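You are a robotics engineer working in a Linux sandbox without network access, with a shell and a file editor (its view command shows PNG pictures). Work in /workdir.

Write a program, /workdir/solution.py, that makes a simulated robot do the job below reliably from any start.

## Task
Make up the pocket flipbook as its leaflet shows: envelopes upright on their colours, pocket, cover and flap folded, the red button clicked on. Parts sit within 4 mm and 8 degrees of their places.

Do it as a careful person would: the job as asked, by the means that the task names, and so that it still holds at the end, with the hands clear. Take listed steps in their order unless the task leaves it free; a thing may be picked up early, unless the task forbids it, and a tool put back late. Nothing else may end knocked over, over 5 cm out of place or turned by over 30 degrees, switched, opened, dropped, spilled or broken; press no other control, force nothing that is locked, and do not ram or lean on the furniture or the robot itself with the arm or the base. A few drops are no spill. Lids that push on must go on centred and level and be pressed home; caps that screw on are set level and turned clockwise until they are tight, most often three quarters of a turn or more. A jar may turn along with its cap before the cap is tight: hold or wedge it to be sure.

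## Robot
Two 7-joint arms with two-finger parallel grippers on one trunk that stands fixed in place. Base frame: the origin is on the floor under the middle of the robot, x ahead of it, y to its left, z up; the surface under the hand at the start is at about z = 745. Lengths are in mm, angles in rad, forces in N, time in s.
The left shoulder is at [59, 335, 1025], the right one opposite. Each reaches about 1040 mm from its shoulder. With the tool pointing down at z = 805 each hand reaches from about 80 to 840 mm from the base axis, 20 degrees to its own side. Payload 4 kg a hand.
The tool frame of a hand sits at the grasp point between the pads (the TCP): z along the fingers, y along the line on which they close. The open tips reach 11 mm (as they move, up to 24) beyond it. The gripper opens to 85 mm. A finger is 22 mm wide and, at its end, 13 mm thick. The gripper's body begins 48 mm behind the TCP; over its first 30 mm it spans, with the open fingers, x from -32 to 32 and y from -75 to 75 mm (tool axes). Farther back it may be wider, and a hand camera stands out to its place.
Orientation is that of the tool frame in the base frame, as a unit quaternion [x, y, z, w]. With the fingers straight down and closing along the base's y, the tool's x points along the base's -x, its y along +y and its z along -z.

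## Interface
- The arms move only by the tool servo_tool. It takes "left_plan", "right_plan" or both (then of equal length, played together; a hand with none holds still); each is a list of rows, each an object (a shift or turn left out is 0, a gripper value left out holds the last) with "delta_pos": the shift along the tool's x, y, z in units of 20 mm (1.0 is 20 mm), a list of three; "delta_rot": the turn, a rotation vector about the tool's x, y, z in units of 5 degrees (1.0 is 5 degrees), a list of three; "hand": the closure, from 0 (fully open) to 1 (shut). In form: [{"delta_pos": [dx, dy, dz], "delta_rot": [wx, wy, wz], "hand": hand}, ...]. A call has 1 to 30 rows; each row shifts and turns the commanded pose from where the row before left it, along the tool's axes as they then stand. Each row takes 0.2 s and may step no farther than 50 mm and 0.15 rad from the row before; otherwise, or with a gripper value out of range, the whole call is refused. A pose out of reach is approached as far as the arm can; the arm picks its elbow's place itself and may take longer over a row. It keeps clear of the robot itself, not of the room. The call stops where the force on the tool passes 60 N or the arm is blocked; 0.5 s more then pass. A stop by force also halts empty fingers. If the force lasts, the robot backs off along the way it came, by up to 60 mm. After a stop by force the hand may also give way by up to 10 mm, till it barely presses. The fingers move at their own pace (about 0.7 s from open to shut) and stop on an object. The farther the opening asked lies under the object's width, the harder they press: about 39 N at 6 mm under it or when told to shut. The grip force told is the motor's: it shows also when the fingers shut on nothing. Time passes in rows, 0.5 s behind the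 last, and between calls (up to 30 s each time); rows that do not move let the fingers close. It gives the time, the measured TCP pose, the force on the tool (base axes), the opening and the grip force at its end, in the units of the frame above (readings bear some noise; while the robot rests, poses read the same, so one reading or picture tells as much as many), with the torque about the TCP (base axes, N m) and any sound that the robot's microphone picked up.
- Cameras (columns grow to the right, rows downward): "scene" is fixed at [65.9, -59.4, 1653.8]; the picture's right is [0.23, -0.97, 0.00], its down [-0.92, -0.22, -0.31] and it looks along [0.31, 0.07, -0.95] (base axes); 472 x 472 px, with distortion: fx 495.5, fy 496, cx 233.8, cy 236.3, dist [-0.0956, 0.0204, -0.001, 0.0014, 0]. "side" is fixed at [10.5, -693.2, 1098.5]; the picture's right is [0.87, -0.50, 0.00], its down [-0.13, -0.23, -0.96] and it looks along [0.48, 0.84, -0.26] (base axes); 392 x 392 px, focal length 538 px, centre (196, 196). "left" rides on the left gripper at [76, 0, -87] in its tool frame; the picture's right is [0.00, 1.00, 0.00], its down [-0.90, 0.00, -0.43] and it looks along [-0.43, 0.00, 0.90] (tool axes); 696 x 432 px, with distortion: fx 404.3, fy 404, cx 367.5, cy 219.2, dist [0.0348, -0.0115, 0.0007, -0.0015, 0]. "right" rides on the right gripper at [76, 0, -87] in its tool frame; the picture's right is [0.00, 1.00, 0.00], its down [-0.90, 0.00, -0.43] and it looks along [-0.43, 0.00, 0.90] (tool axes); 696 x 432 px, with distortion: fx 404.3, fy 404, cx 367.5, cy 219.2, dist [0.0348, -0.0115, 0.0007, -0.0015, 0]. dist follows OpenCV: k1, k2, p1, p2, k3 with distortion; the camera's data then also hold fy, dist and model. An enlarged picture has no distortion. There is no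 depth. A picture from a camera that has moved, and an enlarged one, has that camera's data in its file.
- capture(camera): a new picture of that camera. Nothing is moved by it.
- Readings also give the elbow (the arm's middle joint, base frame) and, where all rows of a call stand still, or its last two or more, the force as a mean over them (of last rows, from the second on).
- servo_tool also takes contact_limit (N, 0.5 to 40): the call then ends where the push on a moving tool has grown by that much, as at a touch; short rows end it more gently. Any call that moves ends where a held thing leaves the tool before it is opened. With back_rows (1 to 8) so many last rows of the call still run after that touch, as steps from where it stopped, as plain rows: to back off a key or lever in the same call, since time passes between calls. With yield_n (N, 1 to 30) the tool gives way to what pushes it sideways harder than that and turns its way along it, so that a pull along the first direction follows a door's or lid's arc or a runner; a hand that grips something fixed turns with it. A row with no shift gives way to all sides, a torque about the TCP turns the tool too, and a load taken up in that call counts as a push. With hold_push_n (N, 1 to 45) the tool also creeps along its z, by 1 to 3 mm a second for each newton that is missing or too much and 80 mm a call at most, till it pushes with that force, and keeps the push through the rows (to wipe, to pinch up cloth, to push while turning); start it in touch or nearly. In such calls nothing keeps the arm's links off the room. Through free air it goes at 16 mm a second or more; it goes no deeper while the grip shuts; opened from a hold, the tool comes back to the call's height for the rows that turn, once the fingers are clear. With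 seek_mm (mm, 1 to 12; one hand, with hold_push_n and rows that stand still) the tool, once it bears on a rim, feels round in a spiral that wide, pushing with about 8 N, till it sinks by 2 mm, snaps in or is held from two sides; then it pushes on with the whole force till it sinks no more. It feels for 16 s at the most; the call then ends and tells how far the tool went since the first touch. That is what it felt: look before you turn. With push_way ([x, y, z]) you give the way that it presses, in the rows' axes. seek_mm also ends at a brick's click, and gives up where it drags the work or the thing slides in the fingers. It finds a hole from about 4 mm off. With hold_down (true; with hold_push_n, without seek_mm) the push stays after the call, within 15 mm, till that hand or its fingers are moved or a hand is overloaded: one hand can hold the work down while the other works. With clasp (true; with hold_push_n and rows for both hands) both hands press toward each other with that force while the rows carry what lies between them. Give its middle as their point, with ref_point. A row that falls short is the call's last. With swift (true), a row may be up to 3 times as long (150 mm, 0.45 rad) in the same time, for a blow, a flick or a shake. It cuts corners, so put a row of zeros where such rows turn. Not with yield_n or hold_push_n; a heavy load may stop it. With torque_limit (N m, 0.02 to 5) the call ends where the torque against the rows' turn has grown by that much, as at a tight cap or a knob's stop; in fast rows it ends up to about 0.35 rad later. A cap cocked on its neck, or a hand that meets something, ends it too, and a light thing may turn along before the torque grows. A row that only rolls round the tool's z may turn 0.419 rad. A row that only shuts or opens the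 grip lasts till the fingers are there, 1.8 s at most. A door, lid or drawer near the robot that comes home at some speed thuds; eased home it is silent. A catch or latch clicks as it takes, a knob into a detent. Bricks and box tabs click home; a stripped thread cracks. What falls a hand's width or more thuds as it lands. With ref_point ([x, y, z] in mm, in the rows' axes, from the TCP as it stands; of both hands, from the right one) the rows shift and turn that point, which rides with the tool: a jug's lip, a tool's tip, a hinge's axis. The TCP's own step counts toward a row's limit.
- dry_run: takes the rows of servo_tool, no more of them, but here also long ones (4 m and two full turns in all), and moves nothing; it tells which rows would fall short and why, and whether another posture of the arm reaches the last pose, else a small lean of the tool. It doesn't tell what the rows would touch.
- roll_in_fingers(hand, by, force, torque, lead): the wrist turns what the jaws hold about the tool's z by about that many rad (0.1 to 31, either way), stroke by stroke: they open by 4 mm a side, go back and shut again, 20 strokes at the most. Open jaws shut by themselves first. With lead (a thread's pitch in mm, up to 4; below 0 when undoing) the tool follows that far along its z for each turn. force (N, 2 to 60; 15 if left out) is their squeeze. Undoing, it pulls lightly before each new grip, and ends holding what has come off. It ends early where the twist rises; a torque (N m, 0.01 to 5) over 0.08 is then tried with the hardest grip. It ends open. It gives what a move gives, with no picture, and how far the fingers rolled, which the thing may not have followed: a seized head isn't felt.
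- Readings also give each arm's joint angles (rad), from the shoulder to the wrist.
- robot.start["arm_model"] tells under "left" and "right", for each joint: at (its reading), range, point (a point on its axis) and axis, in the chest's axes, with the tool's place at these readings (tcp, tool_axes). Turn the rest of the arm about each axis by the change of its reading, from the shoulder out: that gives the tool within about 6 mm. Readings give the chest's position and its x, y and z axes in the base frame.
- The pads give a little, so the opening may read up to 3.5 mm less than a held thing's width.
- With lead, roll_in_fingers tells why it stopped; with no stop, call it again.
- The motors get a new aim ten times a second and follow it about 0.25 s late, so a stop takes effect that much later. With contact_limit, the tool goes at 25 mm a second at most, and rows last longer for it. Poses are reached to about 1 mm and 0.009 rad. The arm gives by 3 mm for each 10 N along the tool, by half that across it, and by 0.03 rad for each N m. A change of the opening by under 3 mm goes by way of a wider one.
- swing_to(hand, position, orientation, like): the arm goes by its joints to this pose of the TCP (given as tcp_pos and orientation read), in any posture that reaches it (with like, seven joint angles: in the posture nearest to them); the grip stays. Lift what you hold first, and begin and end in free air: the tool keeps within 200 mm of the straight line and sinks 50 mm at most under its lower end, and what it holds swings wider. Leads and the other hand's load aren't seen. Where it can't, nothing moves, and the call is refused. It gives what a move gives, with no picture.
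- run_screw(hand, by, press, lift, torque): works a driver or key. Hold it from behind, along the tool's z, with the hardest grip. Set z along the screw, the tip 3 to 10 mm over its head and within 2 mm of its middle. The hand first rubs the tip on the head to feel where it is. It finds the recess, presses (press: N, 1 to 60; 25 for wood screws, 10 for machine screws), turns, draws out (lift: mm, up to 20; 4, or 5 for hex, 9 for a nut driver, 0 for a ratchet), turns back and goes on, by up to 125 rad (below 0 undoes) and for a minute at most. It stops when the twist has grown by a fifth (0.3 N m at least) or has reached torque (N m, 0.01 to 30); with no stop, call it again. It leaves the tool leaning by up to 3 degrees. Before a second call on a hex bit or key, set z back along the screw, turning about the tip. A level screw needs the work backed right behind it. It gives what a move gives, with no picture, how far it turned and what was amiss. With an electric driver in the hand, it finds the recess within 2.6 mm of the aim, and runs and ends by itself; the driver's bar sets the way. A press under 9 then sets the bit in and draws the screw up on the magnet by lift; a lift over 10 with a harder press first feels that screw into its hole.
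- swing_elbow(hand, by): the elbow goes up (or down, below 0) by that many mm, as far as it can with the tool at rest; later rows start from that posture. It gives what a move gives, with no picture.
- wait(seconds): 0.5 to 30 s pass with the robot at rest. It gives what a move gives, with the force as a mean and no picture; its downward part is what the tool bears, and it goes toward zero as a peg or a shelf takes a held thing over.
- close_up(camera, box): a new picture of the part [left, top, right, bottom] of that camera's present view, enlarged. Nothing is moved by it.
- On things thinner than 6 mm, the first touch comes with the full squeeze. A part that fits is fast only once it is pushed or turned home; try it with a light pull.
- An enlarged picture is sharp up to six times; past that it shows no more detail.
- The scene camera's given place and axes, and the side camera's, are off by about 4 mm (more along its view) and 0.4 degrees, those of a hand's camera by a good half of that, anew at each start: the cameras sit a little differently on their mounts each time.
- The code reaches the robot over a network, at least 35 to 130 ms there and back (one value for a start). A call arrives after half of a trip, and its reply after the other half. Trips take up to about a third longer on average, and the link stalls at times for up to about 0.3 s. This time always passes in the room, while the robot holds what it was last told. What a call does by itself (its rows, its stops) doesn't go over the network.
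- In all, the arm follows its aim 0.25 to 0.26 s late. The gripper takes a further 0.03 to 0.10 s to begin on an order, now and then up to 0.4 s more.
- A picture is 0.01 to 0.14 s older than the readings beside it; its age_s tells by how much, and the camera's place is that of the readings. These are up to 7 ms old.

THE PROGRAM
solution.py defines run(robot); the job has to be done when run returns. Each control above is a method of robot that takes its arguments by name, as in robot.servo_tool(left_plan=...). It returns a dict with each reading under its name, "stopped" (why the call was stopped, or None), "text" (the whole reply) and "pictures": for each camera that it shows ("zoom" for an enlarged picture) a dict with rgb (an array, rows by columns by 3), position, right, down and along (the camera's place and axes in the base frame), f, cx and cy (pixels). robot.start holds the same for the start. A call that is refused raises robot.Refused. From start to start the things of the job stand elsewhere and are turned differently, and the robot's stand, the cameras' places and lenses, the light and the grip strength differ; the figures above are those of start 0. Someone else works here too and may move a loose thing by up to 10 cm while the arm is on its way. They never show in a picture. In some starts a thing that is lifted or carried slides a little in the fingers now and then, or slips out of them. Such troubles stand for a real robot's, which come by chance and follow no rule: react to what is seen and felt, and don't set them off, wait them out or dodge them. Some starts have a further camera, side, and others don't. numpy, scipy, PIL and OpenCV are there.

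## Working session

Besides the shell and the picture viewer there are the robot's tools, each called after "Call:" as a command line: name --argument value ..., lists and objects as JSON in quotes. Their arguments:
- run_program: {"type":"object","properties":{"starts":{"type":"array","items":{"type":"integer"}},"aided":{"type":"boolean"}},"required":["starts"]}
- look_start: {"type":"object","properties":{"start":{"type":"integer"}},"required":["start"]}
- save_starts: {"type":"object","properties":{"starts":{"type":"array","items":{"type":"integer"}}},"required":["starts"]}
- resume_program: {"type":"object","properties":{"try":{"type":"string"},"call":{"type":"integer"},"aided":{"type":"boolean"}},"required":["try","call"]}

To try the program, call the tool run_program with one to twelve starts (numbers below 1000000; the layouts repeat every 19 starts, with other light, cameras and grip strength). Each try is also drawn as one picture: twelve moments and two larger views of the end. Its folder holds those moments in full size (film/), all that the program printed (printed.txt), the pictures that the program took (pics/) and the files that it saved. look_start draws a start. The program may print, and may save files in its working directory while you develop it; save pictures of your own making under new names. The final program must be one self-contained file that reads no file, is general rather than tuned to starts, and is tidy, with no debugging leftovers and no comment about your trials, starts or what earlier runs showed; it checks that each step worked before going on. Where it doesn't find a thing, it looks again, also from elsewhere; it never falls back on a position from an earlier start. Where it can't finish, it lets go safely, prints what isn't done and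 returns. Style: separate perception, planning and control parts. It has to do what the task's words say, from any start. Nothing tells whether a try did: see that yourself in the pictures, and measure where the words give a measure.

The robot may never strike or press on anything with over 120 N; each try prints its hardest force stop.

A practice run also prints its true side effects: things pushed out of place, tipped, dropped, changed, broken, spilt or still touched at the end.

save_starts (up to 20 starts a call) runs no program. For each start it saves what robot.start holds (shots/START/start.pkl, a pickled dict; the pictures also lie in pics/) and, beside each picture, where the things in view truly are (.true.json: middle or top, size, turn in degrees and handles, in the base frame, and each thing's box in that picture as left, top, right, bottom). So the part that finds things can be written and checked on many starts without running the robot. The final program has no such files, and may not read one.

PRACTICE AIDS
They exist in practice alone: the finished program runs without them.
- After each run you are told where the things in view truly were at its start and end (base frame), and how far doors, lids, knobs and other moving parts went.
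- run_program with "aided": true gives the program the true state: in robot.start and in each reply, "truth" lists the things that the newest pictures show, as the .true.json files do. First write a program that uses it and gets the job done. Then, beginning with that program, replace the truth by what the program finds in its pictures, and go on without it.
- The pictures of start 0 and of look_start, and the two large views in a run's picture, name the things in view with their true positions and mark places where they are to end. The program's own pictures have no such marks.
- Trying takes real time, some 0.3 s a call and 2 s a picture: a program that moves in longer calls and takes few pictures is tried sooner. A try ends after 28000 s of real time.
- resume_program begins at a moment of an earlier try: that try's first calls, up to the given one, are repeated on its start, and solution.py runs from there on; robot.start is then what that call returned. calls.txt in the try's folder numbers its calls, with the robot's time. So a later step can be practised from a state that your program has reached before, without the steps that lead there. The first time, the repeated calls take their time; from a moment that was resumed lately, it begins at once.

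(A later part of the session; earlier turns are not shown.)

Call:
run_program --starts '[224,225,226,227,228,229,230,231,232,233,234,235]'

```text
start 224: the program ran to its end; ended at 626 s after 314 calls; force stops 0; side effects: none; picture: runs/108_start224/film.png
truly, at the start (base frame, mm): scored flipbook middle [430.0, -76.0, 755.0], turned -97.0 degrees; hook-backed envelope middle [520.0, 107.0, 759.0], turned -87.0 degrees; hook-backed envelope middle [309.0, -249.0, 759.0], turned -97.0 degrees; hook-backed envelope middle [394.0, -259.0, 759.0], turned -97.0 degrees; hook-backed envelope middle [434.0, 103.0, 759.0], turned -87.0 degrees; closure button middle [529.0, -309.0, 751.0], turned 76.0 degrees; snowy roof middle [422.0, 198.0, 775.0], turned -90.0 degrees; envelope rest middle [477.0, 105.0, 751.0], turned 3.0 degrees; window wall middle [519.0, 230.0, 780.0], turned -90.0 degrees; scored flipbook cover middle [442.0, 16.0, 751.0], turned to 6.9 degrees (shut 90.0, open 0.0); tall fir half middle [581.0, 210.0, 797.0], turned -90.0 degrees; scored flipbook spine middle [436.0, -29.0, 746.0], turned to -0.0 degrees (shut 90.0, open 0.0); envelope rest middle [352.0, -254.0, 751.0], turned -7.0 degrees; battery tea light middle [320.0, 205.0, 763.0], turned -90.0 degrees; gable wall middle [581.0, 294.0, 806.0], turned -90.0 degrees; short fir half middle [519.0, 314.0, 785.0], turned -90.0 degrees
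truly, at the end (base frame, mm): scored flipbook middle [431.0, -89.0, 755.0], turned -97.0 degrees; hook-backed envelope middle [462.0, -90.0, 753.0], turned 83.0 degrees; hook-backed envelope middle [401.0, -84.0, 753.0], turned 84.0 degrees; hook-backed envelope middle [463.0, -92.0, 748.0], turned -97.0 degrees; hook-backed envelope middle [401.0, -85.0, 748.0], turned -97.0 degrees; closure button middle [428.0, -108.0, 764.0], turned 160.0 degrees; village base middle [350.0, 430.0, 754.0], turned -90.0 degrees; door wall middle [519.0, 398.0, 796.0], turned -90.0 degrees; window wall middle [519.0, 482.0, 790.0], turned -90.0 degrees; envelope rest middle [352.0, -254.0, 751.0], turned -7.0 degrees; short fir half middle [519.0, 314.0, 785.0], turned -90.0 degrees; gable wall middle [581.0, 462.0, 796.0], turned -90.0 degrees; window wall middle [581.0, 378.0, 790.0], turned -90.0 degrees; card holder middle [550.0, 430.0, 752.0], turned -90.0 degrees; battery tea light middle [320.0, 205.0, 763.0], turned -90.0 degrees; snowy roof middle [422.0, 198.0, 775.0], turned -90.0 degrees
truly, parts that move: scored flipbook cover turns from 90 (shut) to 0 (open) degrees: 6.9 at the start, 2.8 to 94.8 on the way, 90.7 at the end; scored flipbook spine turns from 90 (shut) to 0 (open) degrees: -0 at the start, -3.2 to 99.9 on the way, 89 at the end; scored flipbook gusset turns from 90 (shut) to 0 (open) degrees: -0 at the start, -0 to 98.9 on the way, 94.6 at the end; scored flipbook pocket turns from 90 (shut) to 0 (open) degrees: 20 at the start, 13.9 to 93 on the way, 84.2 at the end; scored flipbook wing turns from 90 (shut) to 0 (open) degrees: -0 at the start, -1.7 to 107.3 on the way, 87.9 at the end; scored flipbook closure flap turns from 90 (shut) to 0 (open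) degrees: 22 at the start, -0.2 to 93.3 on the way, 91.2 at the end
The flipbook is made up.

start 225: the program ran to its end; ended at 567 s after 303 calls; force stops 0; side effects: none; picture: runs/108_start225/film.png
truly, at the start (base frame, mm): scored flipbook middle [429.0, -41.0, 755.0], turned -100.0 degrees; hook-backed envelope middle [398.0, 151.0, 759.0], turned -88.0 degrees; hook-backed envelope middle [331.0, -211.0, 759.0], turned -110.0 degrees; hook-backed envelope middle [412.0, -240.0, 759.0], turned -110.0 degrees; hook-backed envelope middle [312.0, 148.0, 759.0], turned -88.0 degrees; closure button middle [368.0, -125.0, 751.0], turned 73.0 degrees; tall fir half middle [581.0, 260.0, 797.0], turned -90.0 degrees; pocket flipbook leaflet middle [629.0, -63.0, 878.0], turned -86.0 degrees; window wall middle [519.0, 280.0, 780.0], turned -90.0 degrees; snowy roof middle [422.0, 248.0, 775.0], turned -90.0 degrees; scored flipbook closure flap middle [417.0, -110.0, 752.0], turned to 22.0 degrees (shut 90.0, open 0.0); envelope rest middle [372.0, -226.0, 751.0], turned -20.0 degrees; gable wall middle [581.0, 344.0, 806.0], turned -90.0 degrees; scored flipbook cover middle [444.0, 51.0, 751.0], turned to 6.9 degrees (shut 90.0, open 0.0); scored flipbook wing middle [420.0, -89.0, 746.0], turned to -0.0 degrees (shut 90.0, open 0.0); short fir half middle [519.0, 364.0, 785.0], turned -90.0 degrees
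truly, at the end (base frame, mm): scored flipbook middle [428.0, -43.0, 755.0], turned -100.0 degrees; hook-backed envelope middle [461.0, -47.0, 753.0], turned 80.0 degrees; hook-backed envelope middle [398.0, -35.0, 753.0], turned 80.0 degrees; hook-backed envelope middle [458.0, -49.0, 748.0], turned -100.0 degrees; hook-backed envelope middle [398.0, -39.0, 748.0], turned -100.0 degrees; closure button middle [424.0, -62.0, 764.0], turned 4.0 degrees; village base middle [350.0, 480.0, 754.0], turned -90.0 degrees; door wall middle [519.0, 448.0, 796.0], turned -90.0 degrees; short fir half middle [519.0, 364.0, 785.0], turned -90.0 degrees; window wall middle [519.0, 532.0, 790.0], turned -90.0 degrees; battery tea light middle [320.0, 255.0, 763.0], turned -90.0 degrees; snowy roof middle [422.0, 248.0, 775.0], turned -90.0 degrees; window wall middle [519.0, 280.0, 780.0], turned -90.0 degrees; window wall middle [581.0, 428.0, 790.0], turned -90.0 degrees; envelope rest middle [372.0, -226.0, 751.0], turned -20.0 degrees; gable wall middle [581.0, 344.0, 806.0], turned -90.0 degrees
truly, parts that move: scored flipbook closure flap turns from 90 (shut) to 0 (open) degrees: 22 at the start, -0.1 to 91.2 on the way, 88.4 at the end; scored flipbook cover turns from 90 (shut) to 0 (open) degrees: 6.9 at the start, 2.9 to 103.3 on the way, 88.8 at the end; scored flipbook wing turns from 90 (shut) to 0 (open) degrees: -0 at the start, -2 to 103 on the way, 90.7 at the end; scored flipbook spine turns from 90 (shut) to 0 (open) degrees: -0 at the start, -3.2 to 99.9 on the way, 90.9 at the end; scored flipbook gusset turns from 90 (shut) to 0 (open) degrees: -0 at the start, -0 to 90.5 on the way, 88.7 at the end; scored flipbook pocket turns from 90 (shut) to 0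 (open) degrees: 20 at the start, 16.3 to 93.2 on the way, 90.1 at the end
The flipbook is made up.

start 226: the program ran to its end; ended at 539 s after 296 calls; force stops 0; side effects: none; picture: runs/108_start226/film.png
truly, at the start (base frame, mm): scored flipbook middle [437.0, -16.0, 755.0], turned -104.0 degrees; hook-backed envelope middle [440.0, 177.0, 759.0], turned -70.0 degrees; hook-backed envelope middle [452.0, -202.0, 759.0], turned -75.0 degrees; hook-backed envelope middle [535.0, -180.0, 759.0], turned -75.0 degrees; hook-backed envelope middle [360.0, 147.0, 759.0], turned -70.0 degrees; closure button middle [317.0, -11.0, 751.0], turned 150.0 degrees; snowy roof middle [472.0, 298.0, 775.0], turned -90.0 degrees; window wall middle [569.0, 330.0, 780.0], turned -90.0 degrees; envelope rest middle [493.0, -191.0, 751.0], turned 15.0 degrees; tall fir half middle [631.0, 310.0, 797.0], turned -90.0 degrees; envelope rest middle [400.0, 162.0, 751.0], turned 20.0 degrees; scored flipbook cover middle [459.0, 75.0, 751.0], turned to 6.9 degrees (shut 90.0, open 0.0); battery tea light middle [370.0, 305.0, 763.0], turned -90.0 degrees; gable wall middle [631.0, 394.0, 806.0], turned -90.0 degrees; scored flipbook closure flap middle [420.0, -84.0, 752.0], turned to 22.0 degrees (shut 90.0, open 0.0); short fir half middle [569.0, 414.0, 785.0], turned -90.0 degrees
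truly, at the end (base frame, mm): scored flipbook middle [436.0, -21.0, 755.0], turned -104.0 degrees; hook-backed envelope middle [467.0, -24.0, 753.0], turned 76.0 degrees; hook-backed envelope middle [406.0, -10.0, 753.0], turned 76.0 degrees; hook-backed envelope middle [467.0, -28.0, 748.0], turned -104.0 degrees; hook-backed envelope middle [407.0, -14.0, 748.0], turned -103.0 degrees; closure button middle [432.0, -39.0, 764.0], turned 107.0 degrees; village base middle [400.0, 530.0, 754.0], turned -90.0 degrees; battery tea light middle [370.0, 305.0, 763.0], turned -90.0 degrees; snowy roof middle [472.0, 298.0, 775.0], turned -90.0 degrees; door wall middle [569.0, 498.0, 796.0], turned -90.0 degrees; short fir half middle [569.0, 414.0, 785.0], turned -90.0 degrees; window wall middle [569.0, 330.0, 780.0], turned -90.0 degrees; window wall middle [569.0, 582.0, 790.0], turned -90.0 degrees; gable wall middle [631.0, 394.0, 806.0], turned -90.0 degrees; window wall middle [631.0, 478.0, 790.0], turned -90.0 degrees; envelope rest middle [400.0, 162.0, 751.0], turned 20.0 degrees
truly, parts that move: scored flipbook cover turns from 90 (shut) to 0 (open) degrees: 6.9 at the start, 2.5 to 99.3 on the way, 97.2 at the end; scored flipbook closure flap turns from 90 (shut) to 0 (open) degrees: 22 at the start, -0.1 to 90.4 on the way, 88.2 at the end; scored flipbook wing turns from 90 (shut) to 0 (open) degrees: -0 at the start, -2 to 106 on the way, 90.8 at the end; scored flipbook spine turns from 90 (shut) to 0 (open) degrees: -0 at the start, -3.1 to 99.9 on the way, 82.4 at the end; scored flipbook gusset turns from 90 (shut) to 0 (open) degrees: -0 at the start, -0 to 93 on the way, 86.7 at the end; scored flipbook pocket turns from 90 (shut) to 0 (open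) degrees: 20 at the start, 12.2 to 96.3 on the way, 92 at the end
The flipbook is made up.

start 227: the program ran to its end; ended at 609 s after 326 calls; force stops 0; side effects: none; picture: runs/108_start227/film.png
truly, at the start (base frame, mm): scored flipbook middle [354.0, -19.0, 755.0], turned -94.0 degrees; hook-backed envelope middle [424.0, 174.0, 759.0], turned -109.0 degrees; hook-backed envelope middle [359.0, -179.0, 759.0], turned -101.0 degrees; hook-backed envelope middle [444.0, -196.0, 759.0], turned -101.0 degrees; hook-backed envelope middle [342.0, 201.0, 759.0], turned -109.0 degrees; closure button middle [248.0, -142.0, 751.0], turned -127.0 degrees; tall fir half middle [531.0, 310.0, 797.0], turned -90.0 degrees; window wall middle [469.0, 330.0, 780.0], turned -90.0 degrees; envelope rest middle [383.0, 188.0, 751.0], turned -19.0 degrees; gable wall middle [531.0, 394.0, 806.0], turned -90.0 degrees; snowy roof middle [372.0, 298.0, 775.0], turned -90.0 degrees; pocket flipbook leaflet middle [639.0, -14.0, 878.0], turned -90.0 degrees; envelope rest middle [402.0, -188.0, 751.0], turned -11.0 degrees; short fir half middle [469.0, 414.0, 785.0], turned -90.0 degrees; scored flipbook cover middle [359.0, 74.0, 751.0], turned to 6.9 degrees (shut 90.0, open 0.0); scored flipbook closure flap middle [349.0, -89.0, 752.0], turned to 22.0 degrees (shut 90.0, open 0.0)
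truly, at the end (base frame, mm): scored flipbook middle [354.0, -18.0, 755.0], turned -93.0 degrees; hook-backed envelope middle [385.0, -17.0, 753.0], turned 87.0 degrees; hook-backed envelope middle [325.0, -16.0, 753.0], turned 87.0 degrees; hook-backed envelope middle [386.0, -20.0, 748.0], turned -94.0 degrees; hook-backed envelope middle [322.0, -16.0, 748.0], turned -94.0 degrees; closure button middle [353.0, -37.0, 764.0], turned -129.0 degrees; short fir half middle [469.0, 414.0, 785.0], turned -90.0 degrees; snowy roof middle [372.0, 298.0, 775.0], turned -90.0 degrees; village base middle [300.0, 530.0, 754.0], turned -90.0 degrees; window wall middle [469.0, 330.0, 780.0], turned -90.0 degrees; gable wall middle [531.0, 394.0, 806.0], turned -90.0 degrees; battery tea light middle [270.0, 305.0, 763.0], turned -90.0 degrees; window wall middle [531.0, 478.0, 790.0], turned -90.0 degrees; tall fir half middle [531.0, 310.0, 797.0], turned -90.0 degrees; card holder middle [500.0, 530.0, 752.0], turned -90.0 degrees; envelope rest middle [383.0, 188.0, 751.0], turned -19.0 degrees
truly, parts that move: scored flipbook cover turns from 90 (shut) to 0 (open) degrees: 6.9 at the start, 2.8 to 102 on the way, 89.3 at the end; scored flipbook closure flap turns from 90 (shut) to 0 (open) degrees: 22 at the start, -0.2 to 94.7 on the way, 92.4 at the end; scored flipbook spine turns from 90 (shut) to 0 (open) degrees: -0 at the start, -3.2 to 99.9 on the way, 90.4 at the end; scored flipbook gusset turns from 90 (shut) to 0 (open) degrees: -0 at the start, -0 to 93 on the way, 86.7 at the end; scored flipbook wing turns from 90 (shut) to 0 (open) degrees: -0 at the start, -1.9 to 104.9 on the way, 86.6 at the end; scored flipbook pocket turns from 90 (shut) to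 0 (open) degrees: 20 at the start, 12 to 97.5 on the way, 92 at the end
The flipbook is made up.

start 228: the program ran to its end; ended at 547 s after 284 calls; force stops 0; side effects: none; picture: runs/108_start228/film.png
truly, at the start (base frame, mm): scored flipbook middle [326.0, 0.0, 755.0], turned -69.0 degrees; hook-backed envelope middle [450.0, 196.0, 759.0], turned -83.0 degrees; hook-backed envelope middle [347.0, -198.0, 759.0], turned -85.0 degrees; hook-backed envelope middle [432.0, -190.0, 759.0], turned -85.0 degrees; hook-backed envelope middle [365.0, 186.0, 759.0], turned -83.0 degrees; closure button middle [485.0, 4.0, 751.0], turned -83.0 degrees; envelope rest middle [390.0, -194.0, 751.0], turned 5.0 degrees; tall fir half middle [531.0, 310.0, 797.0], turned -90.0 degrees; window wall middle [469.0, 330.0, 780.0], turned -90.0 degrees; gable wall middle [531.0, 394.0, 806.0], turned -90.0 degrees; pocket flipbook leaflet middle [636.0, 41.0, 878.0], turned -89.0 degrees; scored flipbook closure flap middle [351.0, -66.0, 752.0], turned to 22.0 degrees (shut 90.0, open 0.0); snowy roof middle [372.0, 298.0, 775.0], turned -90.0 degrees; scored flipbook wing middle [344.0, -45.0, 746.0], turned to -0.0 degrees (shut 90.0, open 0.0); envelope rest middle [407.0, 191.0, 751.0], turned 7.0 degrees; short fir half middle [469.0, 414.0, 785.0], turned -90.0 degrees
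truly, at the end (base frame, mm): scored flipbook middle [350.0, -17.0, 755.0], turned -78.0 degrees; hook-backed envelope middle [381.0, -9.0, 753.0], turned 102.0 degrees; hook-backed envelope middle [321.0, -22.0, 753.0], turned 102.0 degrees; hook-backed envelope middle [381.0, -11.0, 748.0], turned -78.0 degrees; hook-backed envelope middle [320.0, -24.0, 748.0], turned -78.0 degrees; closure button middle [354.0, -36.0, 764.0], turned 5.0 degrees; door wall middle [469.0, 498.0, 796.0], turned -90.0 degrees; short fir half middle [469.0, 414.0, 785.0], turned -90.0 degrees; snowy roof middle [372.0, 298.0, 775.0], turned -90.0 degrees; village base middle [300.0, 530.0, 754.0], turned -90.0 degrees; window wall middle [469.0, 330.0, 780.0], turned -90.0 degrees; gable wall middle [531.0, 394.0, 806.0], turned -90.0 degrees; battery tea light middle [270.0, 305.0, 763.0], turned -90.0 degrees; window wall middle [469.0, 582.0, 790.0], turned -90.0 degrees; window wall middle [531.0, 478.0, 790.0], turned -90.0 degrees; tall fir half middle [531.0, 310.0, 797.0], turned -90.0 degrees
truly, parts that move: scored flipbook closure flap turns from 90 (shut) to 0 (open) degrees: 22 at the start, -0.3 to 95.2 on the way, 92.9 at the end; scored flipbook wing turns from 90 (shut) to 0 (open) degrees: -0 at the start, -1.7 to 102.6 on the way, 86.1 at the end; scored flipbook spine turns from 90 (shut) to 0 (open) degrees: -0 at the start, -3.2 to 99.9 on the way, 93.8 at the end; scored flipbook cover turns from 90 (shut) to 0 (open) degrees: 6.9 at the start, 2.9 to 94.7 on the way, 85.9 at the end; scored flipbook gusset turns from 90 (shut) to 0 (open) degrees: -0 at the start, -0 to 97.5 on the way, 93.7 at the end; scored flipbook pocket turns from 90 (shut) to 0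 (open) degrees: 20 at the start, 13.7 to 95.5 on the way, 85.1 at the end
The flipbook is made up.

start 229: the program ran to its end; ended at 602 s after 290 calls; force stops 0; side effects: none; picture: runs/108_start229/film.png
truly, at the start (base frame, mm): scored flipbook middle [380.0, -39.0, 755.0], turned -78.0 degrees; hook-backed envelope middle [354.0, 173.0, 759.0], turned -82.0 degrees; hook-backed envelope middle [367.0, -174.0, 759.0], turned -81.0 degrees; hook-backed envelope middle [452.0, -160.0, 759.0], turned -81.0 degrees; hook-backed envelope middle [269.0, 162.0, 759.0], turned -82.0 degrees; closure button middle [488.0, -29.0, 751.0], turned -103.0 degrees; envelope rest middle [409.0, -167.0, 751.0], turned 9.0 degrees; scored flipbook closure flap middle [395.0, -108.0, 752.0], turned to 22.0 degrees (shut 90.0, open 0.0); scored flipbook wing middle [390.0, -87.0, 746.0], turned to -0.0 degrees (shut 90.0, open 0.0); snowy roof middle [372.0, 298.0, 775.0], turned -90.0 degrees; tall fir half middle [531.0, 310.0, 797.0], turned -90.0 degrees; pocket flipbook leaflet middle [643.0, 15.0, 878.0], turned -89.0 degrees; window wall middle [469.0, 330.0, 780.0], turned -90.0 degrees; scored flipbook cover middle [362.0, 52.0, 751.0], turned to 6.9 degrees (shut 90.0, open 0.0); envelope rest middle [312.0, 168.0, 751.0], turned 8.0 degrees; scored flipbook spine middle [371.0, 8.0, 746.0], turned to -0.0 degrees (shut 90.0, open 0.0)
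truly, at the end (base frame, mm): scored flipbook middle [381.0, -26.0, 755.0], turned -87.0 degrees; hook-backed envelope middle [413.0, -21.0, 753.0], turned 93.0 degrees; hook-backed envelope middle [350.0, -25.0, 753.0], turned 94.0 degrees; hook-backed envelope middle [413.0, -24.0, 748.0], turned -87.0 degrees; hook-backed envelope middle [351.0, -28.0, 748.0], turned -86.0 degrees; closure button middle [382.0, -45.0, 764.0], turned -144.0 degrees; short fir half middle [469.0, 414.0, 785.0], turned -90.0 degrees; door wall middle [469.0, 498.0, 796.0], turned -90.0 degrees; snowy roof middle [372.0, 298.0, 775.0], turned -90.0 degrees; village base middle [300.0, 530.0, 754.0], turned -90.0 degrees; window wall middle [469.0, 330.0, 780.0], turned -90.0 degrees; battery tea light middle [270.0, 305.0, 763.0], turned -90.0 degrees; gable wall middle [531.0, 394.0, 806.0], turned -90.0 degrees; window wall middle [469.0, 582.0, 790.0], turned -90.0 degrees; window wall middle [531.0, 478.0, 790.0], turned -90.0 degrees; tall fir half middle [531.0, 310.0, 797.0], turned -90.0 degrees
truly, parts that move: scored flipbook closure flap turns from 90 (shut) to 0 (open) degrees: 22 at the start, -0.3 to 92.5 on the way, 89.4 at the end; scored flipbook wing turns from 90 (shut) to 0 (open) degrees: -0 at the start, -1.8 to 101.1 on the way, 89.7 at the end; scored flipbook cover turns from 90 (shut) to 0 (open) degrees: 6.9 at the start, 2.8 to 97.5 on the way, 95.4 at the end; scored flipbook spine turns from 90 (shut) to 0 (open) degrees: -0 at the start, -3.2 to 99.9 on the way, 84.2 at the end; scored flipbook gusset turns from 90 (shut) to 0 (open) degrees: -0 at the start, -0 to 96.7 on the way, 93.3 at the end; scored flipbook pocket turns from 90 (shut) to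 0 (open) degrees: 20 at the start, 14.7 to 96.2 on the way, 85.4 at the end
The flipbook is made up.

start 230: the program ran to its end; ended at 657 s after 332 calls; force stops 0; side effects: none; picture: runs/108_start230/film.png
truly, at the start (base frame, mm): scored flipbook middle [360.0, -34.0, 755.0], turned -102.0 degrees; hook-backed envelope middle [371.0, 179.0, 759.0], turned -90.0 degrees; hook-backed envelope middle [322.0, -186.0, 759.0], turned -90.0 degrees; hook-backed envelope middle [408.0, -186.0, 759.0], turned -90.0 degrees; hook-backed envelope middle [285.0, 180.0, 759.0], turned -90.0 degrees; closure button middle [268.0, -116.0, 751.0], turned 43.0 degrees; pocket flipbook leaflet middle [570.0, -16.0, 878.0], turned -95.0 degrees; scored flipbook cover middle [379.0, 58.0, 751.0], turned to 6.9 degrees (shut 90.0, open 0.0); envelope rest middle [328.0, 179.0, 751.0], turned 0.0 degrees; snowy roof middle [372.0, 298.0, 775.0], turned -90.0 degrees; tall fir half middle [531.0, 310.0, 797.0], turned -90.0 degrees; window wall middle [469.0, 330.0, 780.0], turned -90.0 degrees; envelope rest middle [365.0, -186.0, 751.0], turned 0.0 degrees; scored flipbook spine middle [370.0, 13.0, 746.0], turned to -0.0 degrees (shut 90.0, open 0.0); gable wall middle [531.0, 394.0, 806.0], turned -90.0 degrees; scored flipbook gusset middle [299.0, -21.0, 746.0], turned to -0.0 degrees (shut 90.0, open 0.0)
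truly, at the end (base frame, mm): scored flipbook middle [364.0, -36.0, 755.0], turned -96.0 degrees; hook-backed envelope middle [396.0, -38.0, 753.0], turned 84.0 degrees; hook-backed envelope middle [333.0, -33.0, 753.0], turned 84.0 degrees; hook-backed envelope middle [396.0, -37.0, 748.0], turned -96.0 degrees; hook-backed envelope middle [334.0, -33.0, 748.0], turned -96.0 degrees; closure button middle [362.0, -55.0, 764.0], turned 173.0 degrees; door wall middle [469.0, 498.0, 796.0], turned -90.0 degrees; short fir half middle [469.0, 414.0, 785.0], turned -90.0 degrees; snowy roof middle [372.0, 298.0, 775.0], turned -90.0 degrees; village base middle [300.0, 530.0, 754.0], turned -90.0 degrees; window wall middle [469.0, 330.0, 780.0], turned -90.0 degrees; gable wall middle [531.0, 394.0, 806.0], turned -90.0 degrees; battery tea light middle [270.0, 305.0, 763.0], turned -90.0 degrees; window wall middle [531.0, 478.0, 790.0], turned -90.0 degrees; tall fir half middle [531.0, 310.0, 797.0], turned -90.0 degrees; card holder middle [500.0, 530.0, 752.0], turned -90.0 degrees
truly, parts that move: scored flipbook cover turns from 90 (shut) to 0 (open) degrees: 6.9 at the start, 2.8 to 92.8 on the way, 85.9 at the end; scored flipbook spine turns from 90 (shut) to 0 (open) degrees: -0 at the start, -3.2 to 99.9 on the way, 93.8 at the end; scored flipbook gusset turns from 90 (shut) to 0 (open) degrees: -0 at the start, -0 to 95.3 on the way, 93 at the end; scored flipbook pocket turns from 90 (shut) to 0 (open) degrees: 20 at the start, 12.2 to 94.9 on the way, 86 at the end; scored flipbook wing turns from 90 (shut) to 0 (open) degrees: -0 at the start, -2.1 to 103.1 on the way, 82.3 at the end; scored flipbook closure flap turns from 90 (shut) to 0 (open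) degrees: 22 at the start, -0.3 to 98.8 on the way, 96.7 at the end
The flipbook is made up.

start 231: the program ran to its end; ended at 626 s after 310 calls; force stops 0; side effects: none; picture: runs/108_start231/film.png
truly, at the start (base frame, mm): scored flipbook middle [452.0, -33.0, 755.0], turned -86.0 degrees; hook-backed envelope middle [480.0, 137.0, 759.0], turned -80.0 degrees; hook-backed envelope middle [407.0, -232.0, 759.0], turned -90.0 degrees; hook-backed envelope middle [493.0, -233.0, 759.0], turned -90.0 degrees; hook-backed envelope middle [395.0, 122.0, 759.0], turned -80.0 degrees; closure button middle [461.0, -135.0, 751.0], turned -157.0 degrees; envelope rest middle [450.0, -233.0, 751.0], turned 0.0 degrees; snowy roof middle [472.0, 248.0, 775.0], turned -90.0 degrees; envelope rest middle [438.0, 130.0, 751.0], turned 10.0 degrees; window wall middle [569.0, 280.0, 780.0], turned -90.0 degrees; tall fir half middle [631.0, 260.0, 797.0], turned -90.0 degrees; scored flipbook cover middle [446.0, 60.0, 751.0], turned to 6.9 degrees (shut 90.0, open 0.0); scored flipbook closure flap middle [458.0, -103.0, 752.0], turned to 22.0 degrees (shut 90.0, open 0.0); pocket flipbook leaflet middle [668.0, -84.0, 878.0], turned -90.0 degrees; scored flipbook spine middle [449.0, 14.0, 746.0], turned to -0.0 degrees (shut 90.0, open 0.0); scored flipbook wing middle [456.0, -82.0, 746.0], turned to -0.0 degrees (shut 90.0, open 0.0)
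truly, at the end (base frame, mm): scored flipbook middle [463.0, -70.0, 755.0], turned -86.0 degrees; hook-backed envelope middle [495.0, -65.0, 753.0], turned 95.0 degrees; hook-backed envelope middle [432.0, -70.0, 753.0], turned 94.0 degrees; hook-backed envelope middle [494.0, -67.0, 748.0], turned -86.0 degrees; hook-backed envelope middle [431.0, -73.0, 748.0], turned -86.0 degrees; closure button middle [464.0, -89.0, 764.0], turned 72.0 degrees; village base middle [400.0, 480.0, 754.0], turned -90.0 degrees; battery tea light middle [370.0, 255.0, 763.0], turned -90.0 degrees; door wall middle [569.0, 448.0, 796.0], turned -90.0 degrees; snowy roof middle [472.0, 248.0, 775.0], turned -90.0 degrees; short fir half middle [569.0, 364.0, 785.0], turned -90.0 degrees; window wall middle [569.0, 532.0, 790.0], turned -90.0 degrees; envelope rest middle [450.0, -233.0, 751.0], turned 0.0 degrees; window wall middle [569.0, 280.0, 780.0], turned -90.0 degrees; window wall middle [631.0, 428.0, 790.0], turned -90.0 degrees; gable wall middle [631.0, 344.0, 806.0], turned -90.0 degrees
truly, parts that move: scored flipbook cover turns from 90 (shut) to 0 (open) degrees: 6.9 at the start, 2.8 to 99.8 on the way, 90.1 at the end; scored flipbook closure flap turns from 90 (shut) to 0 (open) degrees: 22 at the start, -0.1 to 91.8 on the way, 89.5 at the end; scored flipbook spine turns from 90 (shut) to 0 (open) degrees: -0 at the start, -3.1 to 99.8 on the way, 89.6 at the end; scored flipbook wing turns from 90 (shut) to 0 (open) degrees: -0 at the start, -5.1 to 105.3 on the way, 89.5 at the end; scored flipbook pocket turns from 90 (shut) to 0 (open) degrees: 20 at the start, 6.3 to 94 on the way, 70.8 at the end; scored flipbook gusset turns from 90 (shut) to 0 (open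) degrees: -0 at the start, -0 to 113.9 on the way, 107.6 at the end
The flipbook is made up.

start 232: the program ran to its end; ended at 568 s after 290 calls; force stops 0; side effects: none; picture: runs/108_start232/film.png
truly, at the start (base frame, mm): scored flipbook middle [521.0, -45.0, 755.0], turned -111.0 degrees; hook-backed envelope middle [748.0, 43.0, 759.0], turned -132.0 degrees; hook-backed envelope middle [397.0, -134.0, 759.0], turned -134.0 degrees; hook-backed envelope middle [459.0, -194.0, 759.0], turned -134.0 degrees; hook-backed envelope middle [684.0, 101.0, 759.0], turned -132.0 degrees; closure button middle [407.0, -9.0, 751.0], turned 132.0 degrees; envelope rest middle [428.0, -164.0, 751.0], turned -44.0 degrees; scored flipbook closure flap middle [496.0, -111.0, 752.0], turned to 22.0 degrees (shut 90.0, open 0.0); scored flipbook cover middle [554.0, 42.0, 751.0], turned to 6.9 degrees (shut 90.0, open 0.0); scored flipbook wing middle [504.0, -91.0, 746.0], turned to -0.0 degrees (shut 90.0, open 0.0); pocket flipbook leaflet middle [744.0, -286.0, 878.0], turned -134.0 degrees; battery tea light middle [689.0, 237.0, 763.0], turned -135.0 degrees; scored flipbook spine middle [538.0, -1.0, 746.0], turned to -0.0 degrees (shut 90.0, open 0.0); scored flipbook pocket middle [443.0, -28.0, 751.0], turned to 20.0 degrees (shut 90.0, open 0.0); scored flipbook gusset middle [462.0, -23.0, 746.0], turned to -0.0 degrees (shut 90.0, open 0.0); snowy roof middle [757.0, 160.0, 775.0], turned -135.0 degrees
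truly, at the end (base frame, mm): scored flipbook middle [517.0, -50.0, 755.0], turned -111.0 degrees; hook-backed envelope middle [546.0, -59.0, 753.0], turned 69.0 degrees; hook-backed envelope middle [490.0, -36.0, 753.0], turned 69.0 degrees; hook-backed envelope middle [548.0, -60.0, 748.0], turned -111.0 degrees; hook-backed envelope middle [488.0, -40.0, 748.0], turned -112.0 degrees; closure button middle [510.0, -68.0, 764.0], turned 96.0 degrees; envelope rest middle [428.0, -164.0, 751.0], turned -44.0 degrees
truly, parts that move: scored flipbook closure flap turns from 90 (shut) to 0 (open) degrees: 22 at the start, -0.1 to 93.6 on the way, 91.6 at the end; scored flipbook cover turns from 90 (shut) to 0 (open) degrees: 6.9 at the start, 2.8 to 95.5 on the way, 91.3 at the end; scored flipbook wing turns from 90 (shut) to 0 (open) degrees: -0 at the start, -2.3 to 104.9 on the way, 87.5 at the end; scored flipbook spine turns from 90 (shut) to 0 (open) degrees: -0 at the start, -3.2 to 99.9 on the way, 88.3 at the end; scored flipbook pocket turns from 90 (shut) to 0 (open) degrees: 20 at the start, 19.4 to 101.3 on the way, 99.7 at the end; scored flipbook gusset turns from 90 (shut) to 0 (open) degrees: -0 at the start, -0 to 86.2 on the way, 79 at the end
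The flipbook is made up.

start 233: the program ran to its end; ended at 546 s after 282 calls; force stops 0; side effects: none; picture: runs/108_start233/film.png
truly, at the start (base frame, mm): scored flipbook middle [381.0, -38.0, 755.0], turned -96.0 degrees; hook-backed envelope middle [412.0, 212.0, 759.0], turned -87.0 degrees; hook-backed envelope middle [297.0, -158.0, 759.0], turned -106.0 degrees; hook-backed envelope middle [379.0, -182.0, 759.0], turned -106.0 degrees; hook-backed envelope middle [326.0, 207.0, 759.0], turned -87.0 degrees; closure button middle [276.0, 118.0, 751.0], turned 149.0 degrees; pocket flipbook leaflet middle [608.0, 22.0, 878.0], turned -77.0 degrees; tall fir half middle [531.0, 310.0, 797.0], turned -90.0 degrees; window wall middle [469.0, 330.0, 780.0], turned -90.0 degrees; envelope rest middle [369.0, 210.0, 751.0], turned 3.0 degrees; scored flipbook cover middle [391.0, 55.0, 751.0], turned to 6.9 degrees (shut 90.0, open 0.0); scored flipbook closure flap middle [374.0, -108.0, 752.0], turned to 22.0 degrees (shut 90.0, open 0.0); snowy roof middle [372.0, 298.0, 775.0], turned -90.0 degrees; gable wall middle [531.0, 394.0, 806.0], turned -90.0 degrees; scored flipbook wing middle [376.0, -86.0, 746.0], turned to -0.0 degrees (shut 90.0, open 0.0); envelope rest middle [338.0, -170.0, 751.0], turned -16.0 degrees
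truly, at the end (base frame, mm): scored flipbook middle [382.0, -32.0, 755.0], turned -97.0 degrees; hook-backed envelope middle [414.0, -33.0, 753.0], turned 82.0 degrees; hook-backed envelope middle [351.0, -25.0, 753.0], turned 83.0 degrees; hook-backed envelope middle [413.0, -37.0, 748.0], turned -97.0 degrees; hook-backed envelope middle [351.0, -27.0, 748.0], turned -98.0 degrees; closure button middle [379.0, -51.0, 764.0], turned 113.0 degrees; door wall middle [469.0, 498.0, 796.0], turned -90.0 degrees; short fir half middle [469.0, 414.0, 785.0], turned -90.0 degrees; snowy roof middle [372.0, 298.0, 775.0], turned -90.0 degrees; village base middle [300.0, 530.0, 754.0], turned -90.0 degrees; window wall middle [469.0, 330.0, 780.0], turned -90.0 degrees; gable wall middle [531.0, 394.0, 806.0], turned -90.0 degrees; battery tea light middle [270.0, 305.0, 763.0], turned -90.0 degrees; window wall middle [469.0, 582.0, 790.0], turned -90.0 degrees; window wall middle [531.0, 478.0, 790.0], turned -90.0 degrees; tall fir half middle [531.0, 310.0, 797.0], turned -90.0 degrees
truly, parts that move: scored flipbook cover turns from 90 (shut) to 0 (open) degrees: 6.9 at the start, 2.8 to 99.4 on the way, 97.1 at the end; scored flipbook closure flap turns from 90 (shut) to 0 (open) degrees: 22 at the start, -0.2 to 92.7 on the way, 90.5 at the end; scored flipbook wing turns from 90 (shut) to 0 (open) degrees: -0 at the start, -2.1 to 104 on the way, 88.6 at the end; scored flipbook spine turns from 90 (shut) to 0 (open) degrees: -0 at the start, -3.2 to 99.9 on the way, 82.5 at the end; scored flipbook gusset turns from 90 (shut) to 0 (open) degrees: -0 at the start, -0 to 90.2 on the way, 86.5 at the end; scored flipbook pocket turns from 90 (shut) to 0 (open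) degrees: 20 at the start, 14.6 to 94.1 on the way, 92.2 at the end
The flipbook is made up.

start 234: the program ran to its end; ended at 555 s after 305 calls; force stops 0; side effects: none; picture: runs/108_start234/film.png
truly, at the start (base frame, mm): scored flipbook middle [456.0, 78.0, 755.0], turned -67.0 degrees; hook-backed envelope middle [435.0, 290.0, 759.0], turned -93.0 degrees; hook-backed envelope middle [393.0, -70.0, 759.0], turned -85.0 degrees; hook-backed envelope middle [478.0, -63.0, 759.0], turned -85.0 degrees; hook-backed envelope middle [349.0, 294.0, 759.0], turned -93.0 degrees; closure button middle [369.0, -136.0, 751.0], turned 19.0 degrees; tall fir half middle [581.0, 410.0, 797.0], turned -90.0 degrees; window wall middle [519.0, 430.0, 780.0], turned -90.0 degrees; envelope rest middle [435.0, -66.0, 751.0], turned 5.0 degrees; snowy roof middle [422.0, 398.0, 775.0], turned -90.0 degrees; gable wall middle [581.0, 494.0, 806.0], turned -90.0 degrees; scored flipbook closure flap middle [483.0, 13.0, 752.0], turned to 22.0 degrees (shut 90.0, open 0.0); scored flipbook wing middle [475.0, 33.0, 746.0], turned to -0.0 degrees (shut 90.0, open 0.0); scored flipbook pocket middle [388.0, 37.0, 751.0], turned to 20.0 degrees (shut 90.0, open 0.0); envelope rest middle [392.0, 292.0, 751.0], turned -3.0 degrees; scored flipbook gusset middle [399.0, 54.0, 746.0], turned to -0.0 degrees (shut 90.0, open 0.0)
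truly, at the end (base frame, mm): scored flipbook middle [455.0, 75.0, 755.0], turned -68.0 degrees; hook-backed envelope middle [484.0, 90.0, 753.0], turned 112.0 degrees; hook-backed envelope middle [426.0, 65.0, 753.0], turned 112.0 degrees; hook-backed envelope middle [484.0, 88.0, 748.0], turned -68.0 degrees; hook-backed envelope middle [426.0, 64.0, 748.0], turned -68.0 degrees; closure button middle [462.0, 58.0, 764.0], turned 26.0 degrees; snowy roof middle [422.0, 398.0, 775.0], turned -90.0 degrees; battery tea light middle [320.0, 405.0, 763.0], turned -90.0 degrees; window wall middle [519.0, 430.0, 780.0], turned -90.0 degrees; envelope rest middle [392.0, 292.0, 751.0], turned -3.0 degrees; short fir half middle [519.0, 514.0, 785.0], turned -90.0 degrees; village base middle [350.0, 630.0, 754.0], turned -90.0 degrees; gable wall middle [581.0, 494.0, 806.0], turned -90.0 degrees; door wall middle [519.0, 598.0, 796.0], turned -90.0 degrees; tall fir half middle [581.0, 410.0, 797.0], turned -90.0 degrees; window wall middle [581.0, 578.0, 790.0], turned -90.0 degrees
truly, parts that move: scored flipbook closure flap turns from 90 (shut) to 0 (open) degrees: 22 at the start, -0.2 to 93.1 on the way, 91.8 at the end; scored flipbook wing turns from 90 (shut) to 0 (open) degrees: -0 at the start, -2.4 to 106.5 on the way, 87.3 at the end; scored flipbook pocket turns from 90 (shut) to 0 (open) degrees: 20 at the start, 13.6 to 93.4 on the way, 80.3 at the end; scored flipbook gusset turns from 90 (shut) to 0 (open) degrees: -0 at the start, -0 to 105.8 on the way, 98.4 at the end; scored flipbook spine turns from 90 (shut) to 0 (open) degrees: -0 at the start, -3.2 to 99.9 on the way, 91.5 at the end; scored flipbook cover turns from 90 (shut) to 0 (open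) degrees: 6.9 at the start, 2.9 to 94.6 on the way, 88.2 at the end
The flipbook is made up.

start 235: the program ran to its end; ended at 511 s after 292 calls; force stops 0; side effects: none; picture: runs/108_start235/film.png
truly, at the start (base frame, mm): scored flipbook middle [372.0, 70.0, 755.0], turned -110.0 degrees; hook-backed envelope middle [348.0, 257.0, 759.0], turned -77.0 degrees; hook-backed envelope middle [298.0, -104.0, 759.0], turned -111.0 degrees; hook-backed envelope middle [378.0, -136.0, 759.0], turned -111.0 degrees; hook-backed envelope middle [265.0, 237.0, 759.0], turned -77.0 degrees; closure button middle [504.0, -165.0, 751.0], turned -15.0 degrees; tall fir half middle [531.0, 360.0, 797.0], turned -90.0 degrees; gable wall middle [531.0, 444.0, 806.0], turned -90.0 degrees; window wall middle [469.0, 380.0, 780.0], turned -90.0 degrees; short fir half middle [469.0, 464.0, 785.0], turned -90.0 degrees; snowy roof middle [372.0, 348.0, 775.0], turned -90.0 degrees; window wall middle [531.0, 528.0, 790.0], turned -90.0 degrees; scored flipbook cover middle [404.0, 158.0, 751.0], turned to 6.9 degrees (shut 90.0, open 0.0); door wall middle [469.0, 548.0, 796.0], turned -90.0 degrees; pocket flipbook leaflet middle [661.0, 51.0, 878.0], turned -89.0 degrees; envelope rest middle [307.0, 247.0, 751.0], turned 13.0 degrees
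truly, at the end (base frame, mm): scored flipbook middle [367.0, 66.0, 755.0], turned -111.0 degrees; hook-backed envelope middle [396.0, 57.0, 753.0], turned 69.0 degrees; hook-backed envelope middle [338.0, 81.0, 753.0], turned 69.0 degrees; hook-backed envelope middle [397.0, 56.0, 748.0], turned -111.0 degrees; hook-backed envelope middle [339.0, 77.0, 748.0], turned -111.0 degrees; closure button middle [360.0, 49.0, 764.0], turned 9.0 degrees; snowy roof middle [372.0, 348.0, 775.0], turned -90.0 degrees; short fir half middle [469.0, 464.0, 785.0], turned -90.0 degrees; window wall middle [469.0, 380.0, 780.0], turned -90.0 degrees; battery tea light middle [270.0, 355.0, 763.0], turned -90.0 degrees; door wall middle [469.0, 548.0, 796.0], turned -90.0 degrees; gable wall middle [531.0, 444.0, 806.0], turned -90.0 degrees; village base middle [300.0, 580.0, 754.0], turned -90.0 degrees; tall fir half middle [531.0, 360.0, 797.0], turned -90.0 degrees; window wall middle [531.0, 528.0, 790.0], turned -90.0 degrees; envelope rest middle [307.0, 247.0, 751.0], turned 13.0 degrees
truly, parts that move: scored flipbook cover turns from 90 (shut) to 0 (open) degrees: 6.9 at the start, 2.6 to 97.1 on the way, 95.3 at the end; scored flipbook spine turns from 90 (shut) to 0 (open) degrees: -0 at the start, -3.2 to 99.9 on the way, 84.3 at the end; scored flipbook gusset turns from 90 (shut) to 0 (open) degrees: -0 at the start, -0 to 91 on the way, 84 at the end; scored flipbook wing turns from 90 (shut) to 0 (open) degrees: -0 at the start, -2 to 107.4 on the way, 91.7 at the end; scored flipbook pocket turns from 90 (shut) to 0 (open) degrees: 20 at the start, 14.9 to 96.1 on the way, 94.7 at the end; scored flipbook closure flap turns from 90 (shut) to 0 (open) degrees: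 22 at the start, -0.1 to 89.8 on the way, 87.4 at the end
The flipbook is made up.
```

```bash
cd /workdir && cp solution.py old/final_108.py; cat exp_m.py dr.sh; cat exp_n.py | head -30; cat fine.sh exp_fine.py
```

```text
# own drop test: each envelope is let fall once on its way
DROPPED = set()
_lay = Job.lay_envelope
def lay_drop(self, arm, colour):
    if colour in DROPPED: return _lay(self, arm, colour)
    DROPPED.add(colour); rng = np.random.default_rng(int(self.book.origin[0] * 1000) + len(DROPPED))
    grip = self.finder.things[colour].local_pose(self.taken_at)
    end = self.book.moved(*(31 * grip[1][:2, 0] - [45, 0]), 0, 35).pose(grip); f = rng.uniform(0.15, 0.7)
    spin = Rotation.from_matrix(arm.aim_rot.T @ end[1]).as_rotvec()
    arm.go((arm.aim + f * (end[0] - arm.aim), arm.aim_rot @ Rotation.from_rotvec(f * spin).as_matrix()), step=25)
    arm.grip(self.span + 4); info('drop', c=self.book.local(arm.pos) * [1, 1, 0], r=60)
    print('   DROP', colour, [(self.book.local(t['centre']), t['tilt']) for t in INFO if 'hook' in t['name'] and np.linalg.norm((t['centre'] - arm.pos)[:2]) < 30][:1])
    return self.still_carried(colour)
Job.lay_envelope = lay_drop
for f in /workdir/runs/$1*/log.txt; do echo "-- $(echo $f | cut -d/ -f4)"; grep -hE "DROP|DRAG|FAILED|ALL DONE|# done9" $f | sed 's/(array//; s/  */ /g' | cut -c1-90; done
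_sw=Arm.swing
def sw(a,pose,q):
    q0=a.joints
    try: r=_sw(a,pose,q)
    except a.robot.Refused as e:
        if J.finder.shut: print('   REFUSED',a.name,pose[0],np.round(q0,2).tolist(),np.round(q,2).tolist(),str(e)[:400])
        raise
    if J.finder.shut: print('   swing',a.name,r,pose[0],np.round(q,2).tolist(),np.round(a.joints,2).tolist())
    return r
Arm.swing=sw
log(Planner,'button_grip',lambda s,r,a,k: J.finder.shut and print(' button_grip',r))
def experiment(J):
    for a in J.body.arms.values(): a.sync()
    J.finder.book = Frame(386, -50, -87)
    print('right', J.right.joints.round(2).tolist(), 'left', J.left.joints.round(2).tolist())
    try: J.put_button(); info('end'); J.inspect()
    except Failed as e: print('FAILED', e)
for f in /workdir/runs/$1*/log.txt; do echo $f | cut -d/ -f4; grep -E "FINE ($2)|# done|FAILED" $f | sed 's/  */ /g; s/ (r.*//; s/, /,/g; s/ FINE//; s/# fine//'; done

import sys
FINE = ('square_gusset',)
_play = Arm.play
def play(self, rows, **k):
    r = _play(self, rows, **k); f = sys._getframe(1); names = []
    while f: names.append(f.f_code.co_name); f = f.f_back
    hit = [n for n in names if n in FINE]
    if hit:
        o = J.left if self is J.right else J.right
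        builtins.print('  FINE', hit[0], self.name[0], np.round(J.book.local(self.tip), 2).tolist(), 'other', np.round(J.book.local(o.pos)[:2], 2).tolist(), 'F', np.round(self.force @ J.book.rot, 1).tolist(), end=' ', file=LOG)
        info('fine', r=60)
    return r
Arm.play = play
```

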